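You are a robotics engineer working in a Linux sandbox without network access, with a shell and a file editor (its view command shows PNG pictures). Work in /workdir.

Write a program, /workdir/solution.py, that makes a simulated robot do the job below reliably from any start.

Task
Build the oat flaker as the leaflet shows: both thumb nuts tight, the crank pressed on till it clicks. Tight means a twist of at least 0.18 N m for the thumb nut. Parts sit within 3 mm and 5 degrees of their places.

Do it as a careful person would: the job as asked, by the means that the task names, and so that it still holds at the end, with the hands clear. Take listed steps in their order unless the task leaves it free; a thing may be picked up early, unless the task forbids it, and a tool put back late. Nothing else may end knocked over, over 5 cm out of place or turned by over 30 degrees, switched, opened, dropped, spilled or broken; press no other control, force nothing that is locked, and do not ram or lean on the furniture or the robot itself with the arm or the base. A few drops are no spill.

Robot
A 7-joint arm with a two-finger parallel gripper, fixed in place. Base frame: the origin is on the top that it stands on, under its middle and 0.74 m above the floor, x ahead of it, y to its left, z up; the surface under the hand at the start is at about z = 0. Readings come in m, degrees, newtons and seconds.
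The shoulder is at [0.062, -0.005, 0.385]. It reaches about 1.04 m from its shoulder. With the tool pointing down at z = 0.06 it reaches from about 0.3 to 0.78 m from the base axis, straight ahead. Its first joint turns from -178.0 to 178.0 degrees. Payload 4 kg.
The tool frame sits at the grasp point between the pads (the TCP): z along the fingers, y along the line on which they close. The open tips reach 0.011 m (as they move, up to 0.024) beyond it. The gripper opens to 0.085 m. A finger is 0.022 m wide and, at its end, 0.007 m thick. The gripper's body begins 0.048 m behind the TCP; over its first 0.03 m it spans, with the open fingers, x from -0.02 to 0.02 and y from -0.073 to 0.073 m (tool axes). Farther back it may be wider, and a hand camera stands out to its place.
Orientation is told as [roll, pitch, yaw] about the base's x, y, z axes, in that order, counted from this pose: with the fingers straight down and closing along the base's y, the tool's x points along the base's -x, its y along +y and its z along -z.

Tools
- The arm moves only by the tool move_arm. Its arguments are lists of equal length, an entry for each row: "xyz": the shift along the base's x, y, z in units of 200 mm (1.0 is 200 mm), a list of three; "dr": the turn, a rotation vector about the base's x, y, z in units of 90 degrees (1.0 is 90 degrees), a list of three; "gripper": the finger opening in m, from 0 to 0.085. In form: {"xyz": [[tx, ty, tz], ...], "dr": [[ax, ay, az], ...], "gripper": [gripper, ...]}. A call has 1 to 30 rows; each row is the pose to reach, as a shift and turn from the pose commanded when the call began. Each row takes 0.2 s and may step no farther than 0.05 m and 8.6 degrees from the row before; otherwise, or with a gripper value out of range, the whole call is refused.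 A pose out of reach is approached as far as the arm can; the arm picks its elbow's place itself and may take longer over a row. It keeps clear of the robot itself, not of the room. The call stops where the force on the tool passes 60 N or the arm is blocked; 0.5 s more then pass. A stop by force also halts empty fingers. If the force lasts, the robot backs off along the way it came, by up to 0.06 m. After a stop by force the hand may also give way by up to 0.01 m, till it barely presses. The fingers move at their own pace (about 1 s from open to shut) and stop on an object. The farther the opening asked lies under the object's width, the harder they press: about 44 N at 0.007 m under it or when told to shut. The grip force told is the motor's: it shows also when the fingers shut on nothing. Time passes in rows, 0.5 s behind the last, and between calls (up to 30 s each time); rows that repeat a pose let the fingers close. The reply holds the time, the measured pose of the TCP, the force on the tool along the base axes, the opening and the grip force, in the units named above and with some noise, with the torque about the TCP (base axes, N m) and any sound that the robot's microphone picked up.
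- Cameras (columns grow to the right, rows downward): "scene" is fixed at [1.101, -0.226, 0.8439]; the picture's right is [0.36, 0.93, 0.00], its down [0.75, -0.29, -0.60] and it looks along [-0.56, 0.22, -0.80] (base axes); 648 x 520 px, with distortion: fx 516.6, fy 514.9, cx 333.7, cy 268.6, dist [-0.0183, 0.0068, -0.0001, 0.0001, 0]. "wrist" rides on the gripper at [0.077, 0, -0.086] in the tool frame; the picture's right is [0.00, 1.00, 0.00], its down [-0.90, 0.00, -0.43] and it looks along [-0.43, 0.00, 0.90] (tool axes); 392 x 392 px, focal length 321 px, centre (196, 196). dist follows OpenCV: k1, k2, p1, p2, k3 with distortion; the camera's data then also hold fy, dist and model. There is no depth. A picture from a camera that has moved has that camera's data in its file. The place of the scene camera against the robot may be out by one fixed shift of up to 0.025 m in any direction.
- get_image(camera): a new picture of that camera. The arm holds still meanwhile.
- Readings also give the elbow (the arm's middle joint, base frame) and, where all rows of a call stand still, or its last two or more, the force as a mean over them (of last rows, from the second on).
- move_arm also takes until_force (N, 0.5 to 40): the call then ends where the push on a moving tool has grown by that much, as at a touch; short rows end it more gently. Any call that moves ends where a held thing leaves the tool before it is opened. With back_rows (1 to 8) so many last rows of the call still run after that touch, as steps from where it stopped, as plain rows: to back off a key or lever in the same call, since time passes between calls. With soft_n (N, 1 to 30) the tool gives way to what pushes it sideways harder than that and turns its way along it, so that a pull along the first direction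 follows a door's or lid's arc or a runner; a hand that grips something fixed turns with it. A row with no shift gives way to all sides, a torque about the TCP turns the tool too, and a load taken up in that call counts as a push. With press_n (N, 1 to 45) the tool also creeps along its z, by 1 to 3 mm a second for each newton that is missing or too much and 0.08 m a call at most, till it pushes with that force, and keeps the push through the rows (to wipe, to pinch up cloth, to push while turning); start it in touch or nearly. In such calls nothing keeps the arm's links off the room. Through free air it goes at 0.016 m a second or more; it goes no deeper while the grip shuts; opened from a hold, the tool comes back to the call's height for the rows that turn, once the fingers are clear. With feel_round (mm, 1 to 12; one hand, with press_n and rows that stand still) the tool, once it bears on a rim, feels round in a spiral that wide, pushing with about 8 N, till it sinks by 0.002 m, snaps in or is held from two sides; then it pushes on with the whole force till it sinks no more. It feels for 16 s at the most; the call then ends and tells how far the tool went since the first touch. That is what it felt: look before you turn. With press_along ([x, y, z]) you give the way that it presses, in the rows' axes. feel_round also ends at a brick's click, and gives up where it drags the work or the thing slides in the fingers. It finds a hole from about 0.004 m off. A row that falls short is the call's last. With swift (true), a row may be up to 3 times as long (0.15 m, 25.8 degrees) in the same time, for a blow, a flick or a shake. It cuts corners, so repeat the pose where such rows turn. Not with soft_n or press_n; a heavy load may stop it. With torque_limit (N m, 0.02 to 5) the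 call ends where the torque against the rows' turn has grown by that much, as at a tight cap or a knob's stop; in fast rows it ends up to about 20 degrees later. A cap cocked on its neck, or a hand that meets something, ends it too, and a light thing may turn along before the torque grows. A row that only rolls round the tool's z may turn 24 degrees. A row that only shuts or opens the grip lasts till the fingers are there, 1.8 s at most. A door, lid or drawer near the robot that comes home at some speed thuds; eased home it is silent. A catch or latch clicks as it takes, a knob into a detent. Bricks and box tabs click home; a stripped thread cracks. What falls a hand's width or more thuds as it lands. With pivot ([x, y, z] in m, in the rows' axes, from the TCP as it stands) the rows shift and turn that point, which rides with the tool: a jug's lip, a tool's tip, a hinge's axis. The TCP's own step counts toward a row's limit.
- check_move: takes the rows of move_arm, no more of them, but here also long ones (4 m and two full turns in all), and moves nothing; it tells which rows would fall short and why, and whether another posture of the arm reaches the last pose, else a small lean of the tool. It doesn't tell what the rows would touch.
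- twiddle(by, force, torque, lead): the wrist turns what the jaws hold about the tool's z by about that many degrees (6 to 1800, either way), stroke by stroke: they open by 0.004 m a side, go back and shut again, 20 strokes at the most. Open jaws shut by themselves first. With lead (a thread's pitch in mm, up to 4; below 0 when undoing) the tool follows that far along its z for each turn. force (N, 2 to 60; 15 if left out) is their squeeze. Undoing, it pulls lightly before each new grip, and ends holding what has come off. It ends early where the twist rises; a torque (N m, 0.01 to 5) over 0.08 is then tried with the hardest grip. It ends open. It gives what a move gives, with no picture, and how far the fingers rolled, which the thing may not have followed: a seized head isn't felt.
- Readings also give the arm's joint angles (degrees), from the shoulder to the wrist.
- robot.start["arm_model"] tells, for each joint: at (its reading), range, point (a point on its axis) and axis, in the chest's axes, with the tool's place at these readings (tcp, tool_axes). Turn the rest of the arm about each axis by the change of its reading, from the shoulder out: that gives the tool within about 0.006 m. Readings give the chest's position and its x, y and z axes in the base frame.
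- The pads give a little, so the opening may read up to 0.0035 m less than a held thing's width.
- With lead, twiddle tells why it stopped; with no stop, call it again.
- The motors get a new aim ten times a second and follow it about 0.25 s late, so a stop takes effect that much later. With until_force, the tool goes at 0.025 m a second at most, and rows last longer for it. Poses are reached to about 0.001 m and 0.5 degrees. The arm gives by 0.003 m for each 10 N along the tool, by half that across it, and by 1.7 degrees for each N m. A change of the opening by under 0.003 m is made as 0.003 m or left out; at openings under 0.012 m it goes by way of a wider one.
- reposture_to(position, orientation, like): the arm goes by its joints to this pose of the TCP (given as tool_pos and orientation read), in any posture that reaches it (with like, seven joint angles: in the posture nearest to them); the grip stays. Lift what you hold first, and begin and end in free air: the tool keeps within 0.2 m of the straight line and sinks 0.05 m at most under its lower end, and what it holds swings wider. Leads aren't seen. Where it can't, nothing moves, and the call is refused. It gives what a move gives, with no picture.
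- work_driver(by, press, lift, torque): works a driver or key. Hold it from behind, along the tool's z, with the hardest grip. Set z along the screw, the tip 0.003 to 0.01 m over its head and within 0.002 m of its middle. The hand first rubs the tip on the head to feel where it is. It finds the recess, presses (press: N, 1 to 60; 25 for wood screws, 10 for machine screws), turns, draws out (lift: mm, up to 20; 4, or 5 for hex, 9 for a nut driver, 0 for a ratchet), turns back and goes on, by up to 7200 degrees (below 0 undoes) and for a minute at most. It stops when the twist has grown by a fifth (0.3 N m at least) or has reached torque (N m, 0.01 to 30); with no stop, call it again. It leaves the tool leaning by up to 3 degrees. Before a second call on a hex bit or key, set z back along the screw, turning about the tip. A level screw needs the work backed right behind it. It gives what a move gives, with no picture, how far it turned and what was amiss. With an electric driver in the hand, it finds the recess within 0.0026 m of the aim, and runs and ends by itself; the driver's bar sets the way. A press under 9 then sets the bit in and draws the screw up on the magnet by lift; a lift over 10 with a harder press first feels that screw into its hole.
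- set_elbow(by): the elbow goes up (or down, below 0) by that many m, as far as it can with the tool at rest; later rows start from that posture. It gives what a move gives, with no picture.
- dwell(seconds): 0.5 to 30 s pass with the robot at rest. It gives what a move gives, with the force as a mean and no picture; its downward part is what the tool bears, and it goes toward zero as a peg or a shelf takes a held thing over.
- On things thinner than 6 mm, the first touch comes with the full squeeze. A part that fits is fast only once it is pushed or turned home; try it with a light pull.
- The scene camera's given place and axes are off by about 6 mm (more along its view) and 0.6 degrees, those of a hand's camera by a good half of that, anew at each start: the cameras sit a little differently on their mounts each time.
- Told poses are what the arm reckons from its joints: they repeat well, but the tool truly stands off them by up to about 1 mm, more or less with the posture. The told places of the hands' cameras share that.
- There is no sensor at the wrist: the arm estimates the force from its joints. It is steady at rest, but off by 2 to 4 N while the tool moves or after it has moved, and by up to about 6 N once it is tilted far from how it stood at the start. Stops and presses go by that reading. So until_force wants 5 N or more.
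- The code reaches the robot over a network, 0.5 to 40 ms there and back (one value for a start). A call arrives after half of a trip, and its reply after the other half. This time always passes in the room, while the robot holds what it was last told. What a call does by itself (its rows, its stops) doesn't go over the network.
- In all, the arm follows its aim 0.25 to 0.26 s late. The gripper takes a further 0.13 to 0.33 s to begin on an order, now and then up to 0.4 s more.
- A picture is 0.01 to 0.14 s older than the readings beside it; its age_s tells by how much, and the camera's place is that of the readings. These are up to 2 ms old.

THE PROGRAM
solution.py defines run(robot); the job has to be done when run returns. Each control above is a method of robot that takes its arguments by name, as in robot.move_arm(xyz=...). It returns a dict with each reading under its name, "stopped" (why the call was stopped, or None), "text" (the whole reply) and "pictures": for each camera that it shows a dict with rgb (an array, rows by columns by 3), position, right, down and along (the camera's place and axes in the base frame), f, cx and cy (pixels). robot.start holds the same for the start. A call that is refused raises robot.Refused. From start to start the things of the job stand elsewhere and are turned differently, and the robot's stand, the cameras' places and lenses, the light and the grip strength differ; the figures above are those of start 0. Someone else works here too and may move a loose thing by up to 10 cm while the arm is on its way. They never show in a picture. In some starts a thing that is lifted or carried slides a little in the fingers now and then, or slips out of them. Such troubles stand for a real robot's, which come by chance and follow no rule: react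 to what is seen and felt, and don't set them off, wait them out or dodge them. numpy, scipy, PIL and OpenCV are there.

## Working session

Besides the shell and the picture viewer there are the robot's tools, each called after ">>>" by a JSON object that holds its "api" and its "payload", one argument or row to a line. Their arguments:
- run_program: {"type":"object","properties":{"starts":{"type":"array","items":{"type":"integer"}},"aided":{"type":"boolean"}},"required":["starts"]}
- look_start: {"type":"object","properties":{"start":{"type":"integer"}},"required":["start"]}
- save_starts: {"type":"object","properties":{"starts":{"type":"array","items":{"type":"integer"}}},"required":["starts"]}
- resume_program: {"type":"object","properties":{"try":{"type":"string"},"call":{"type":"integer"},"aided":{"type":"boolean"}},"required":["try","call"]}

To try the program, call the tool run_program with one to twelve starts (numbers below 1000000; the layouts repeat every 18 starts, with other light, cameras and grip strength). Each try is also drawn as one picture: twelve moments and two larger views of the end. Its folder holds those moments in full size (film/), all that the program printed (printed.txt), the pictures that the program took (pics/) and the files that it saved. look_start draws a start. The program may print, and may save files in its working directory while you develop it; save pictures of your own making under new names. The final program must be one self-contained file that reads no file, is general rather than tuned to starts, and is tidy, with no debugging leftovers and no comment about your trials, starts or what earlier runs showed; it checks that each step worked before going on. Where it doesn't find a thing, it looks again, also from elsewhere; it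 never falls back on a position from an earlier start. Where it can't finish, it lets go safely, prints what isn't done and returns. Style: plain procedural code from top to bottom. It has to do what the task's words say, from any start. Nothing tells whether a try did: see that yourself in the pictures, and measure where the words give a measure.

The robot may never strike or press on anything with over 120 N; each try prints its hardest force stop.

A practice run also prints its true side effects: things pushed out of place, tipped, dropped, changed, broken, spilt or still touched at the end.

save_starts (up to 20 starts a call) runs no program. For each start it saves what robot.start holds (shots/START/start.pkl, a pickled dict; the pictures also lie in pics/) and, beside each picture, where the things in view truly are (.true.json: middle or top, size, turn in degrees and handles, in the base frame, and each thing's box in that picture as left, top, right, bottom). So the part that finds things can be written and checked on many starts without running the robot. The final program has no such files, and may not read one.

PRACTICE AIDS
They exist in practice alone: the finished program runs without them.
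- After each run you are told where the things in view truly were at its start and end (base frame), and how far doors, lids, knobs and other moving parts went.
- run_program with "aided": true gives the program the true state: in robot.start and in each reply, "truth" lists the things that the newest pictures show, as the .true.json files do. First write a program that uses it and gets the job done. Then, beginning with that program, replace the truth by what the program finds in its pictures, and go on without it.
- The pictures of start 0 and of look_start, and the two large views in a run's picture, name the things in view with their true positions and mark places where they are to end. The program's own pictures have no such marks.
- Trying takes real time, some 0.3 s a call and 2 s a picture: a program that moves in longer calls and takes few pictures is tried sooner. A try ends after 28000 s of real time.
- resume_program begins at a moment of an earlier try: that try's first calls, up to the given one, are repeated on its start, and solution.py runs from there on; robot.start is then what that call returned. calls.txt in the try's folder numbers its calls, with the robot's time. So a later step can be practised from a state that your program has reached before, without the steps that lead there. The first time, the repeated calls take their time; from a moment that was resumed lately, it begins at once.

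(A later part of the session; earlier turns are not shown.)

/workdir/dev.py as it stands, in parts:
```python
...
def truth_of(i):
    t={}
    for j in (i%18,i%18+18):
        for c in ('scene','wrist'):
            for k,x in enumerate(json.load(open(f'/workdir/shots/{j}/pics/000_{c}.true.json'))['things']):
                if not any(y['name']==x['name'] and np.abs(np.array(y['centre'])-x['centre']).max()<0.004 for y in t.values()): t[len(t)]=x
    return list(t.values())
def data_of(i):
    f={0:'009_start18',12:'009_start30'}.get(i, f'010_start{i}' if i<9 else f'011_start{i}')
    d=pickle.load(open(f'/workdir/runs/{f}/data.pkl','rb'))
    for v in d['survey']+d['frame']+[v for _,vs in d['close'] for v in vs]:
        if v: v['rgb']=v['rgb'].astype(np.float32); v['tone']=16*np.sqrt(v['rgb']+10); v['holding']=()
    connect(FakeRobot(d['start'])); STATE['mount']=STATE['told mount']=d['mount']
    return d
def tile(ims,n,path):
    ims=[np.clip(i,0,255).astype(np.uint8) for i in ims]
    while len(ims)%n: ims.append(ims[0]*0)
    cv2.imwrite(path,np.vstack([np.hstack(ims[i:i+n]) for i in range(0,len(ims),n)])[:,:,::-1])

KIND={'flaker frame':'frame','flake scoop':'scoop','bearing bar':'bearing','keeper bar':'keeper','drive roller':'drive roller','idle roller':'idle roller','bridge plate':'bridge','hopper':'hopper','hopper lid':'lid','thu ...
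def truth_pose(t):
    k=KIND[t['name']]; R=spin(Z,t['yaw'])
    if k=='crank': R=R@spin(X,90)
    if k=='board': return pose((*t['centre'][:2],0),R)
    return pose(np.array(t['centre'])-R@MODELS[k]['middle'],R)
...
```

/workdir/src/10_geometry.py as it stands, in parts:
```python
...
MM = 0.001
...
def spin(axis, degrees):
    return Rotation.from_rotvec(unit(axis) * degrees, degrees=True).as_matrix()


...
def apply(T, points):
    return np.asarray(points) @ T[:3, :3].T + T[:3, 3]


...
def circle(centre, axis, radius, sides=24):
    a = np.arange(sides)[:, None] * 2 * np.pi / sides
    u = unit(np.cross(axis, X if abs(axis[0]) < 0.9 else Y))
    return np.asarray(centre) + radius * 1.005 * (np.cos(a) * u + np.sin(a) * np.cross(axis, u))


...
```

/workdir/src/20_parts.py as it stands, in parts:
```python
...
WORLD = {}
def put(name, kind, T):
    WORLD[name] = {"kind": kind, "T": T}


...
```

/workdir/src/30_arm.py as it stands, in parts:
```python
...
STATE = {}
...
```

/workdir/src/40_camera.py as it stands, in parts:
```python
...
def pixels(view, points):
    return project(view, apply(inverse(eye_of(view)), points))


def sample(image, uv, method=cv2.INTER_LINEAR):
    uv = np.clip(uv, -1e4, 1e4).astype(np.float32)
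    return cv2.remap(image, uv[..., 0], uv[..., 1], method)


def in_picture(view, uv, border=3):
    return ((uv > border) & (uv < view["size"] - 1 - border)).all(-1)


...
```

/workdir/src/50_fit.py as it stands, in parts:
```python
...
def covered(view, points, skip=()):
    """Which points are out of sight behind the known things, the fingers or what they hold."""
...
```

View /workdir/tmp/a.png

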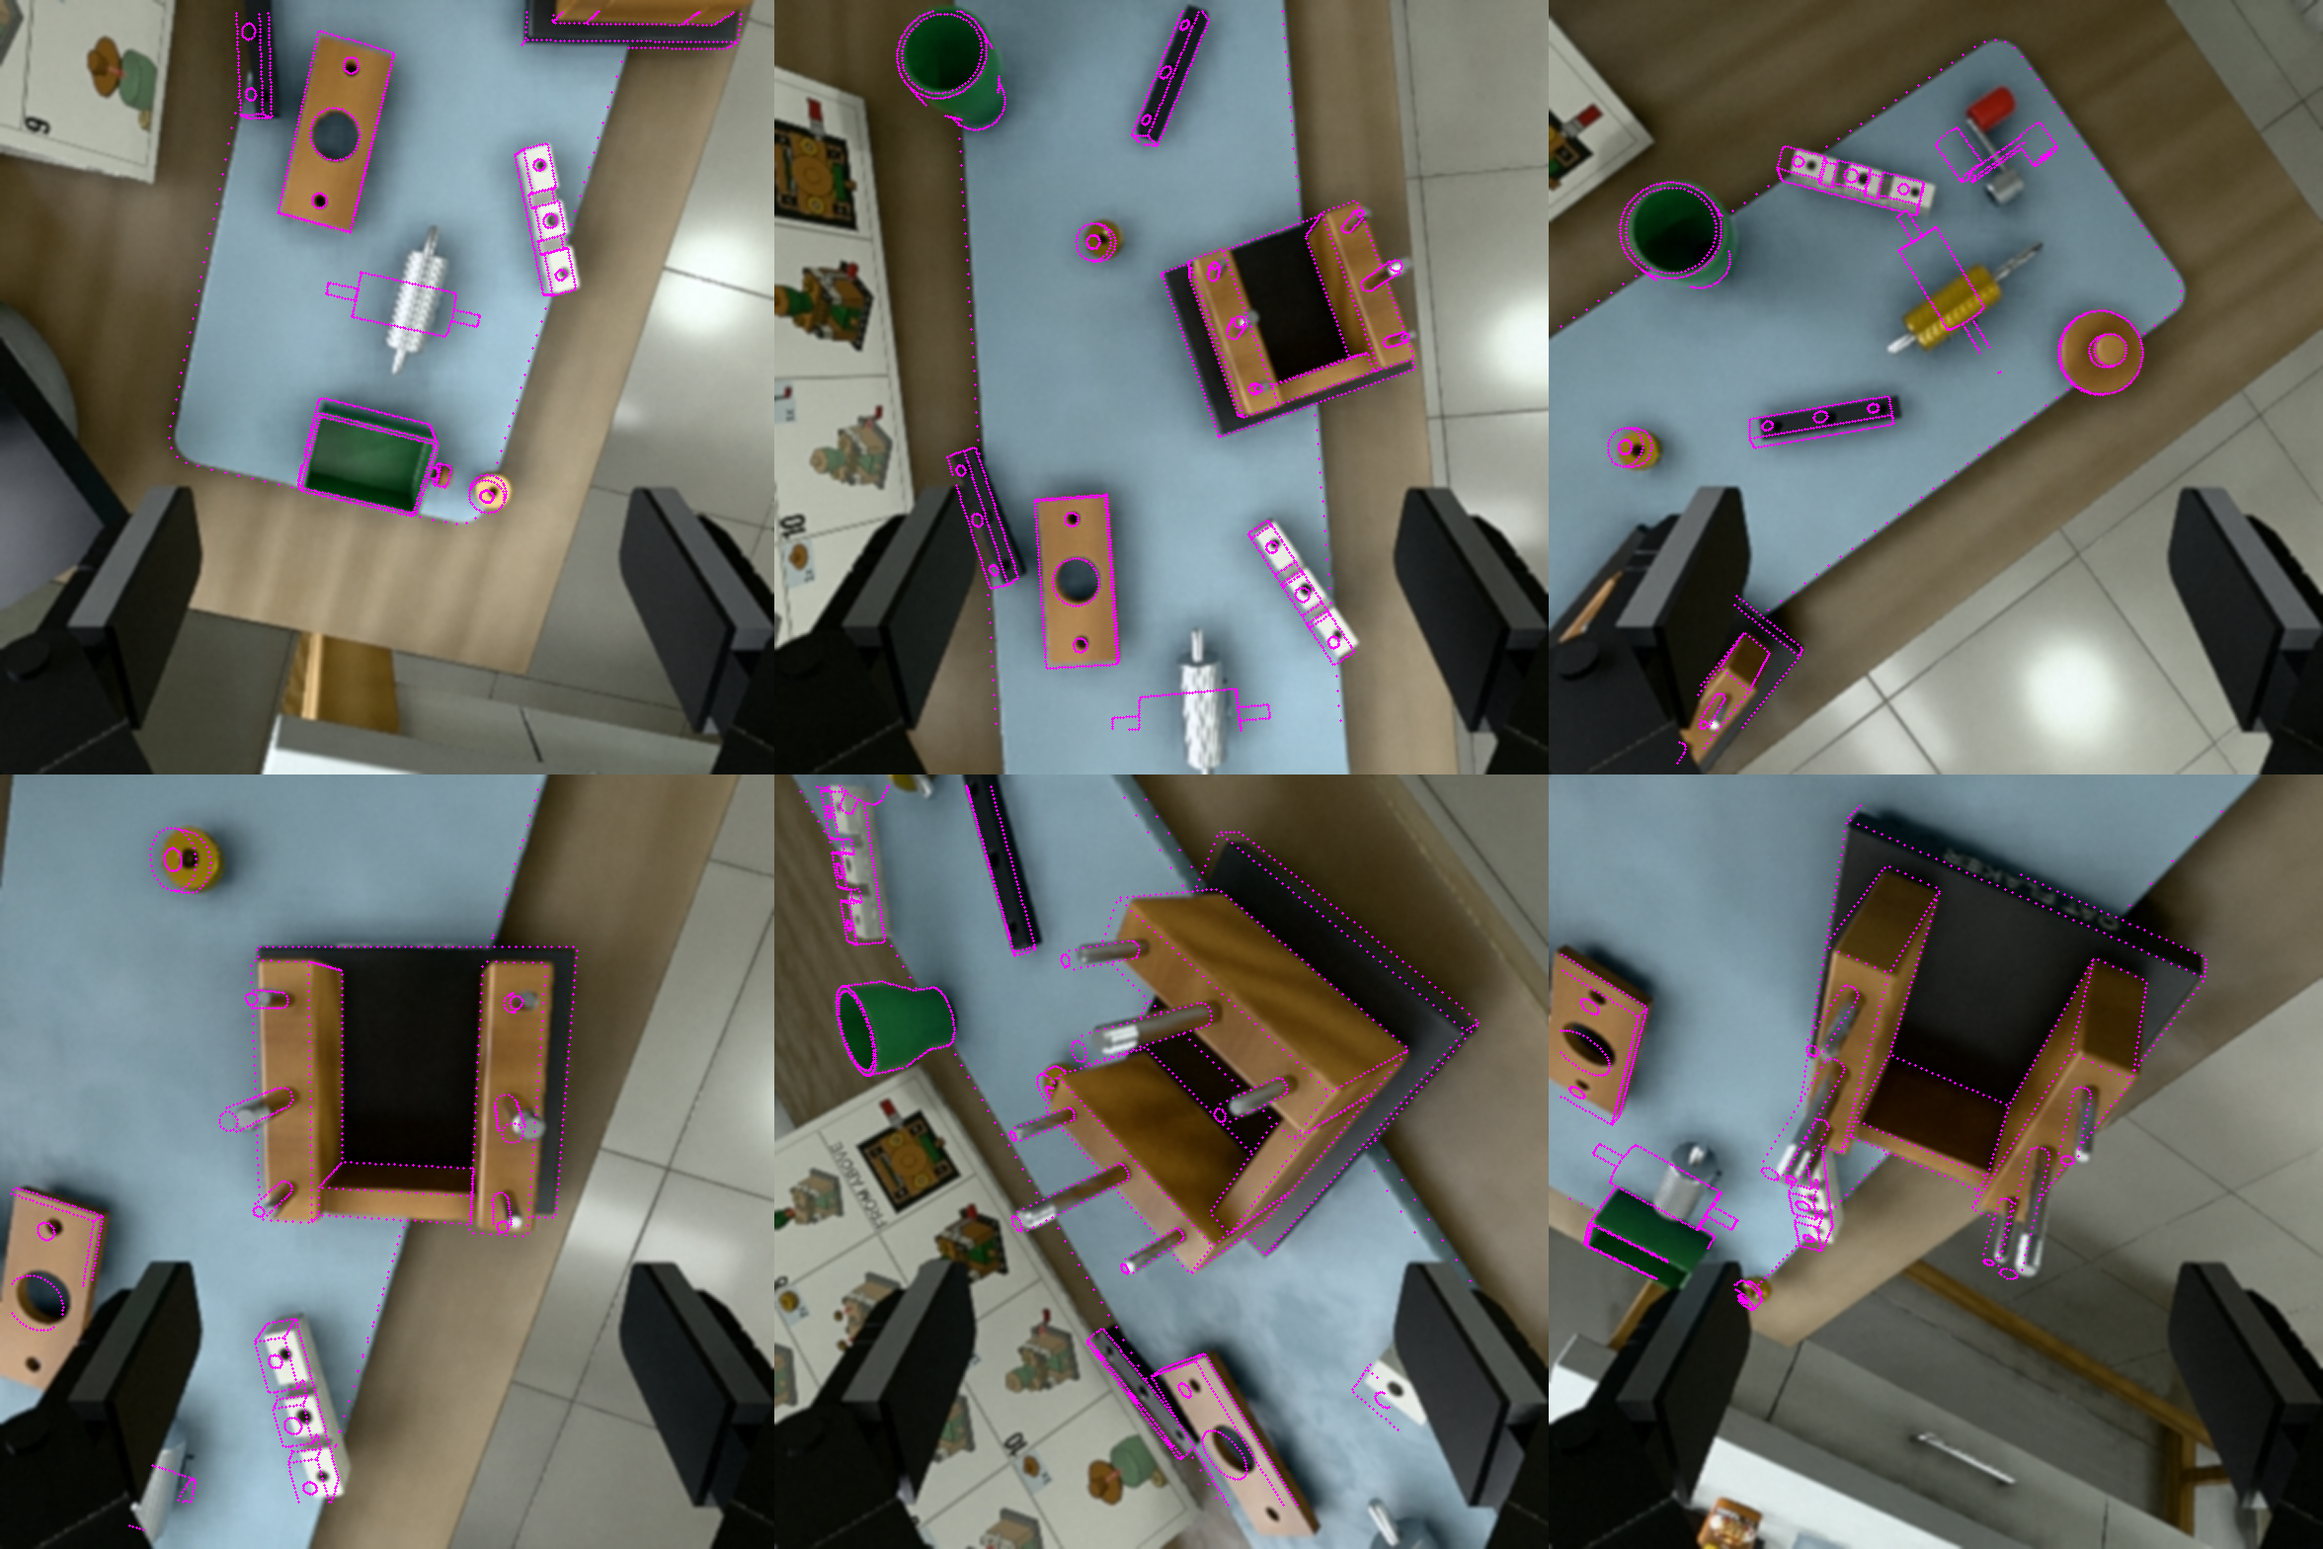

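```bash
cd /workdir && python - <<'E'
s=open('/workdir/dev.py').read()
s=s.replace("    if k=='crank': R=R@spin(X,90)\n","    if k=='crank': R=R@spin(Z,-90)@spin(X,90)\n    if 'roller' in k: R=R@spin(Z,90)\n")
open('/workdir/dev.py','w').write(s)
E
cat > t1.py <<'E'
exec(open('dev.py').read())
gt=pickle.load(open('tmp/gt.pkl','rb'))
rng=np.random.default_rng(0)
def boxpts(xs,ys,zs,n=150): return np.c_[rng.uniform(*xs,n),rng.uniform(*ys,n),rng.uniform(*zs,n)]*MM
IN={'frame':[('wood',np.vstack([boxpts((36,48),(-30,-10),(66,70)),boxpts((-48,-36),(10,30),(66,70))]))],
'scoop':[('green',boxpts((-20,20),(-35,35),(10,30)))],'hopper':[('green',boxpts((-15,15),(-15,15),(25,60)))],
'bearing':[('white',np.vstack([boxpts((-4,4),(23,29),(14,20),60),boxpts((-4,4),(-29,-23),(14,20),60)]))],
'keeper':[('black',np.vstack([boxpts((-4,4),(10,28),(6,12),60),boxpts((-4,4),(-28,-10),(6,12),60)]))],
'bridge':[('wood',np.vstack([boxpts((22,34),(-18,18),(6,8),60),boxpts((-34,-22),(-18,18),(6,8),60)]))],
'lid':[('wood',boxpts((-16,16),(-16,16),(9,11)))],'nut':[('brass',circle(Z*12,Z,8.5,60)*MM)],
'drive roller':[('brass',boxpts((-26,26),(-8,8),(-8,8)))],'idle roller':[('steel',boxpts((-26,26),(-8,8),(-8,8)))],
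'crank':[('red',boxpts((25,45),(-4,4),(-54,-46),60))]}
S={}
for i in range(18):
    d=data_of(i); STATE['mount']=gt[i][0]
    for k,t in enumerate(truth_of(i)):
        kind=KIND[t['name']]
        if kind=='leaflet': continue
        put(kind if kind in('frame','board') else f'{kind} {k}',kind,truth_pose(t)); WORLD[list(WORLD)[-1]]['t']=t
    B=WORLD['board']['T']; front=-np.sign(-B[:3,3]@B[:3,1])
    ref=[]
    for v in d['survey']:
        p=apply(B,boxpts((-420,420),(-112,112),(14.5,14.6),3000)); uv=pixels(v,p); ok=in_picture(v,uv); p=p[ok]; uv=uv[ok]; ok=~covered(v,p,('board',))
        col=sample(v['rgb'],uv[ok][None])[0]; v['ref']=np.median(col,0); ref.append(v['ref'])
        S.setdefault('board',[]).append((col[:200],v['ref'],i))
        p=apply(B,np.vstack([boxpts((-480,480),(130,165),(0.5,0.6),300),boxpts((-480,480),(-165,-130),(0.5,0.6),300)])); uv=pixels(v,p); ok=in_picture(v,uv); p=p[ok]; uv=uv[ok]; ok=~covered(v,p,())
        if ok.any(): S.setdefault('table',[]).append((sample(v['rgb'],uv[ok][None])[0],v['ref'],i))
        for n,th in WORLD.items():
            if th['kind'] in IN and (th['t']['tilt']<5 or th['kind'] in('crank','drive roller','idle roller')) and i not in (5,11):
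                for c,p in IN[th['kind']]:
                    p=apply(th['T'],p); uv=pixels(v,p); ok=in_picture(v,uv); p=p[ok]; uv=uv[ok]
                    if len(p):
                        ok=~covered(v,p,(n,'board'))
                        if ok.any(): S.setdefault(c,[]).append((sample(v['rgb'],uv[ok][None])[0],v['ref'],i))
    print(i,np.round(ref[0]),np.round(ref[3]),np.round(ref[6]))
pickle.dump(S,open('tmp/col.pkl','wb'))
C=dict(board=(80,160,255),table=(150,120,90),wood=(255,120,0),green=(0,200,0),white=(255,255,255),black=(200,0,200),brass=(255,255,0),steel=(0,255,255),red=(255,0,0))
im=np.zeros((900,1800,3),np.uint8)+30
for c,L in S.items():
    f=np.vstack([np.log((a+10)/(r+10)) for a,r,i in L]); f=f[rng.permutation(len(f))[:6000]]
    rg,gb,br=f[:,0]-f[:,1],f[:,1]-f[:,2],f[:,1]
    print(c,len(f),'r-g',np.round(np.percentile(rg,[2,10,50,90,98]),2),'g-b',np.round(np.percentile(gb,[2,10,50,90,98]),2),'g',np.round(np.percentile(br,[2,10,50,90,98]),2))
    for x,y in zip(gb,rg): cv2.circle(im,(int(100+x*380),int(600-y*380)),0,C[c],-1)
    for x,y in zip(rg+gb,br): cv2.circle(im,(int(1100+x*300),int(250-y*250)),0,C[c],-1)
tile([im],1,'tmp/a.png')
E
python t1.py
```

```text
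0 [182. 203. 209.] [165. 183. 189.] [203. 225. 230.]
1 [148. 171. 177.] [124. 144. 150.] [ 92. 110. 113.]
2 [160. 183. 195.] [168. 191. 202.] [200. 227. 238.]
3 [181. 198. 199.] [151. 168. 172.] [146. 165. 171.]
4 [118. 144. 155.] [123. 149. 161.] [ 99. 121. 130.]
5 [164. 189. 200.] [153. 179. 190.] [130. 153. 163.]
6 [195. 219. 220.] [188. 209. 208.] [127. 149. 155.]
7 [131. 144. 146.] [108. 121. 125.] [ 89. 101. 106.]Traceback (most recent call last):
  File "/workdir/t1.py", line 20, in <module>
    B=WORLD['board']['T']; front=-np.sign(-B[:3,3]@B[:3,1])
      ~~~~~^^^^^^^^^
KeyError: 'board'
```

View /workdir/tmp/a.png

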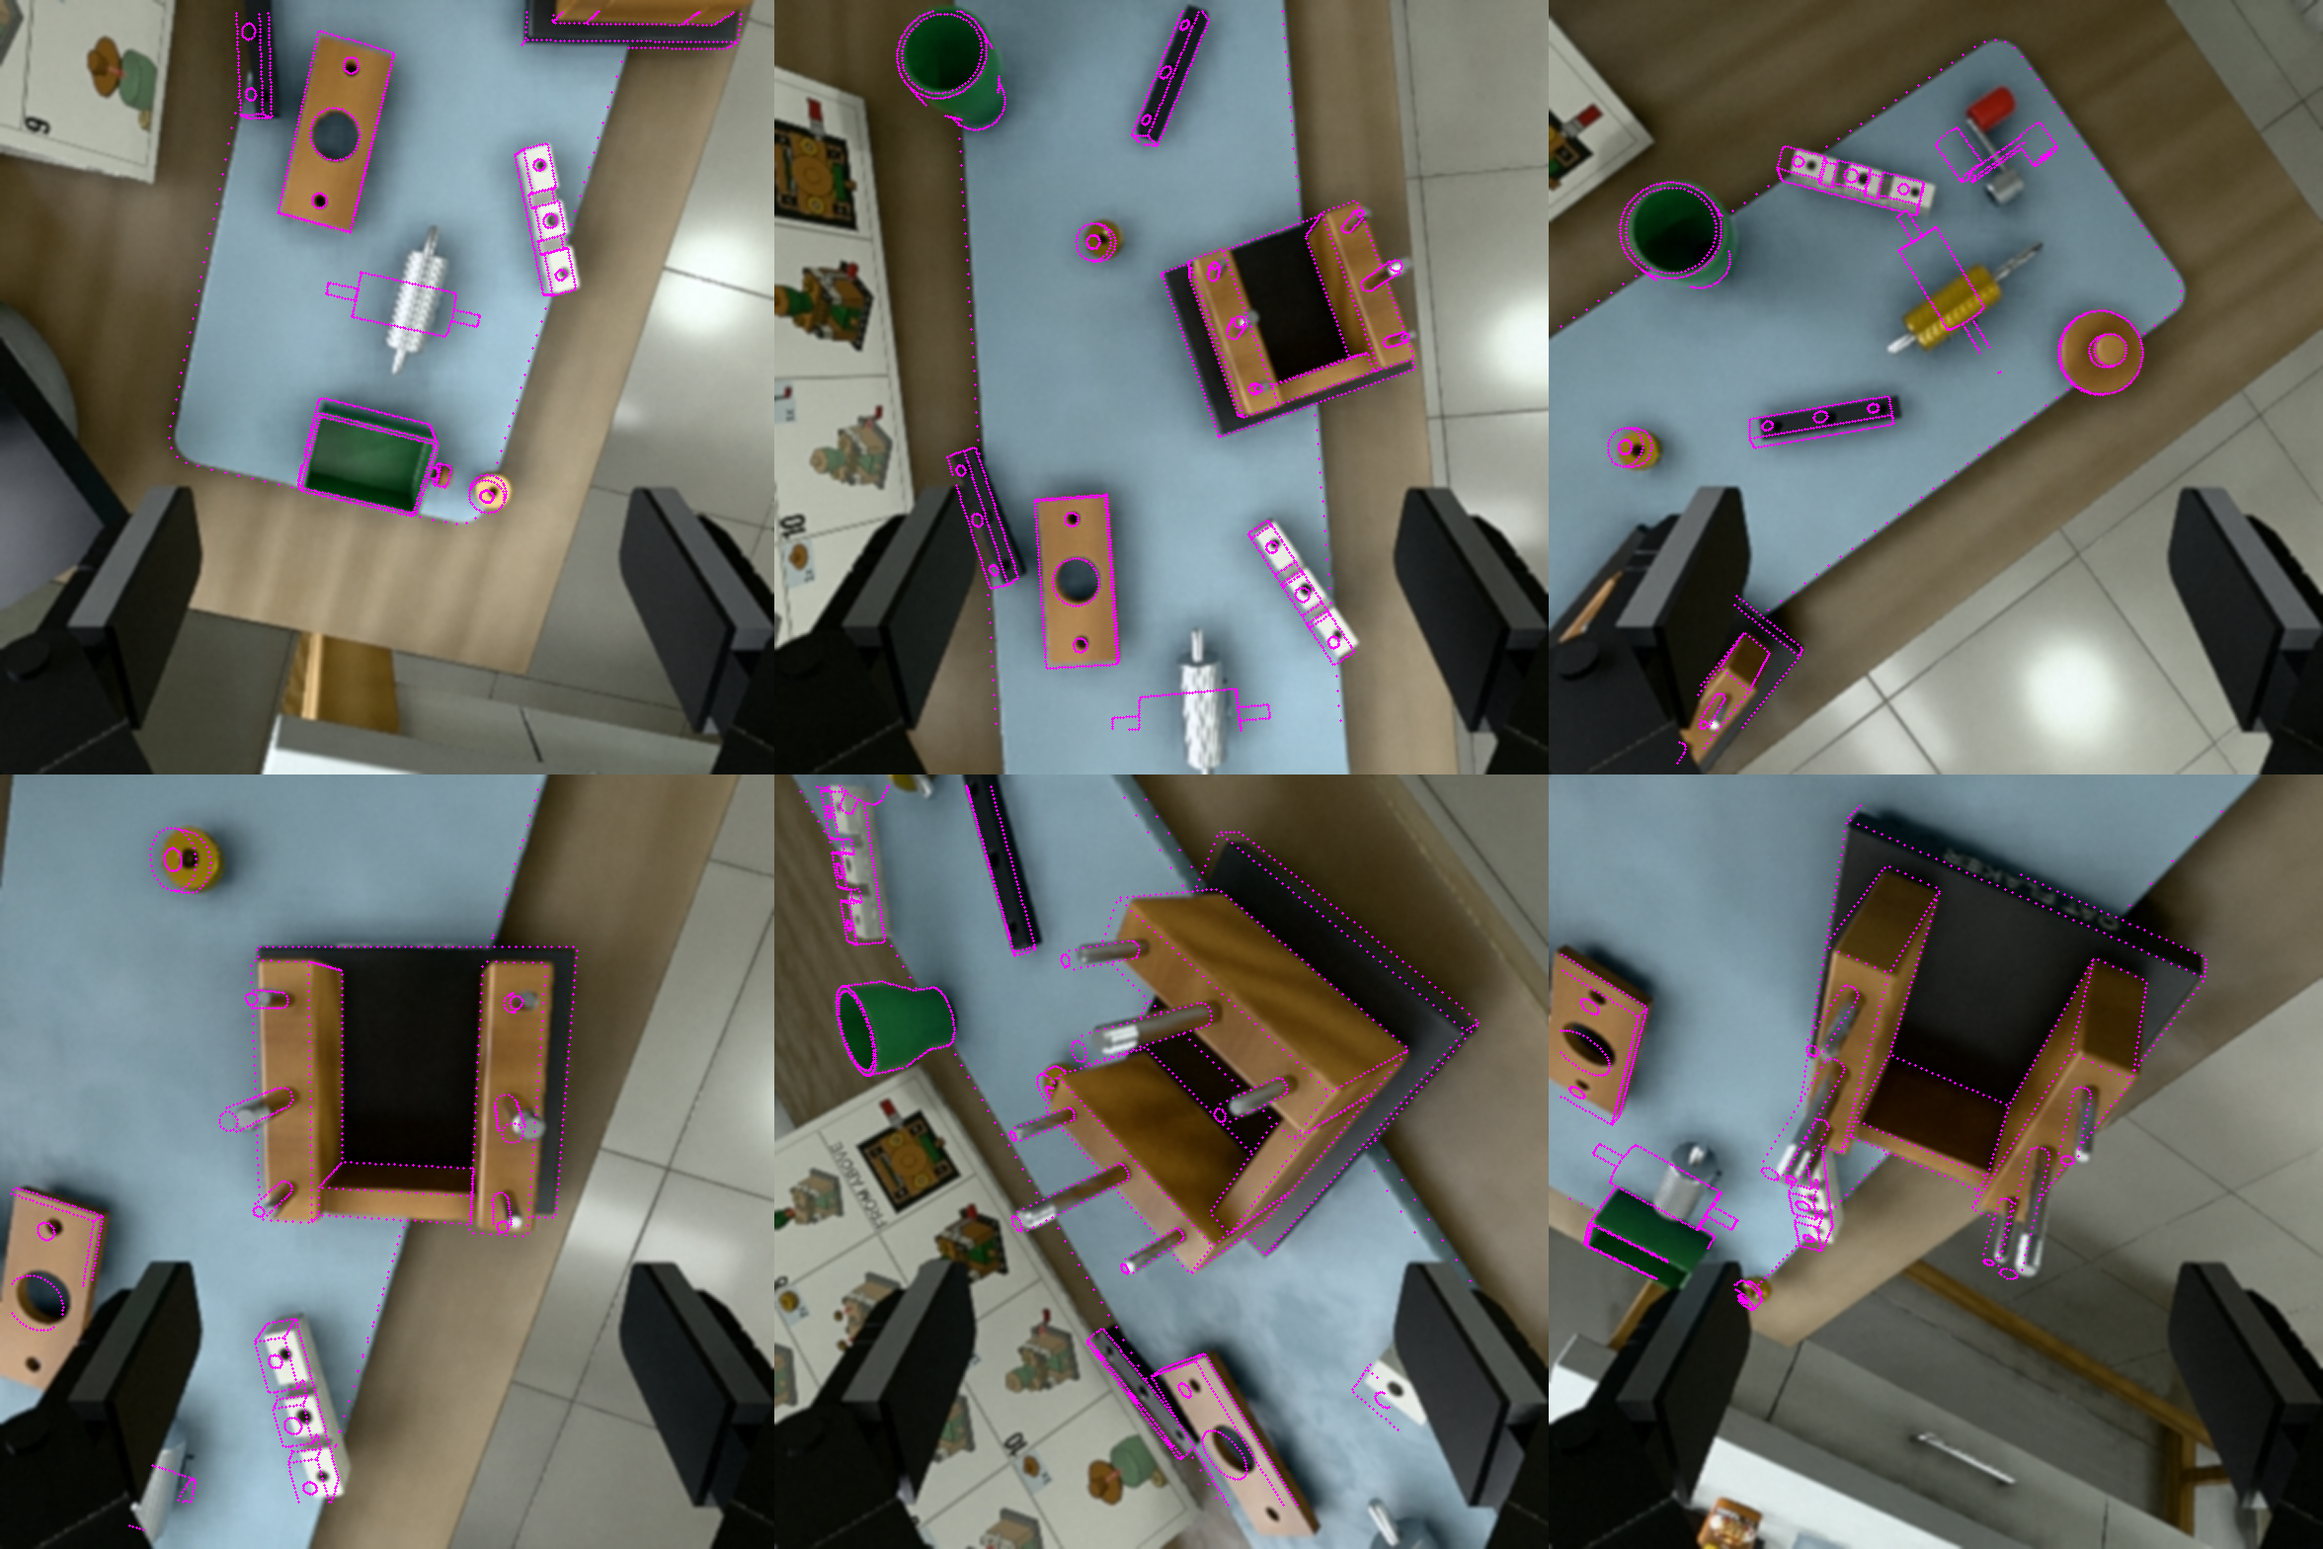

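```bash
cd /workdir && python - <<'E'
s=open('/workdir/dev.py').read()
s=s.replace("    return list(t.values())","    if i%18==8: t[99]=dict(name='flaker board',centre=[0.468,0.1,0.011],yaw=44,tilt=0)\n    return list(t.values())")
open('/workdir/dev.py','w').write(s)
E
python t1.py | tail -20
```

```text
7 [131. 144. 146.] [108. 121. 125.] [ 89. 101. 106.]
8 [154. 174. 178.] [152. 173. 179.] [149. 171. 177.]
9 [138. 158. 174.] [134. 154. 170.] [138. 158. 175.]
10 [111. 133. 147.] [136. 162. 181.] [155. 184. 211.]
11 [143. 160. 167.] [169. 187. 192.] [174. 191. 197.]
12 [137. 164. 177.] [154. 183. 196.] [158. 185. 196.]
13 [152. 181. 192.] [151. 178. 187.] [182. 215. 225.]
14 [168. 187. 188.] [154. 174. 173.] [163. 184. 183.]
15 [182. 211. 222.] [122. 145. 153.] [119. 141. 148.]
16 [130. 140. 142.] [183. 194. 195.] [205. 216. 216.]
17 [143. 166. 168.] [151. 174. 177.] [190. 219. 227.]
board 6000 r-g [-0.05 -0.02  0.    0.02  0.05] g-b [-0.03 -0.01 -0.    0.01  0.05] g [-0.55 -0.25  0.    0.13  0.24]
table 6000 r-g [0.21 0.23 0.26 0.31 0.35] g-b [0.18 0.21 0.28 0.44 0.57] g [-0.97 -0.71 -0.39 -0.15 -0.02]
brass 6000 r-g [0.21 0.29 0.37 0.39 0.41] g-b [0.27 0.6  1.71 2.07 2.18] g [-0.74 -0.55 -0.27  0.15  0.33]
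wood 6000 r-g [0.3  0.41 0.46 0.52 0.56] g-b [0.27 0.43 0.57 0.86 1.12] g [-0.85 -0.65 -0.36 -0.13 -0.  ]
red 2520 r-g [0.96 1.17 1.49 1.61 1.68] g-b [0.12 0.19 0.42 0.61 0.72] g [-1.7  -1.53 -1.32 -0.97 -0.65]
white 6000 r-g [0.11 0.13 0.15 0.17 0.18] g-b [0.08 0.09 0.12 0.13 0.15] g [0.08 0.13 0.31 0.44 0.5 ]
steel 6000 r-g [0.07 0.09 0.12 0.15 0.15] g-b [0.   0.02 0.05 0.07 0.09] g [-0.31 -0.04  0.16  0.33  0.45]
green 6000 r-g [-1.4  -1.19 -0.57 -0.13  0.05] g-b [0.12 0.23 0.56 0.96 1.18] g [-2.64 -2.03 -1.1  -0.46 -0.29]
black 6000 r-g [0.03 0.08 0.12 0.15 0.23] g-b [-0.02  0.01  0.05  0.1   0.17] g [-1.67 -1.41 -1.03 -0.74 -0.65]
```

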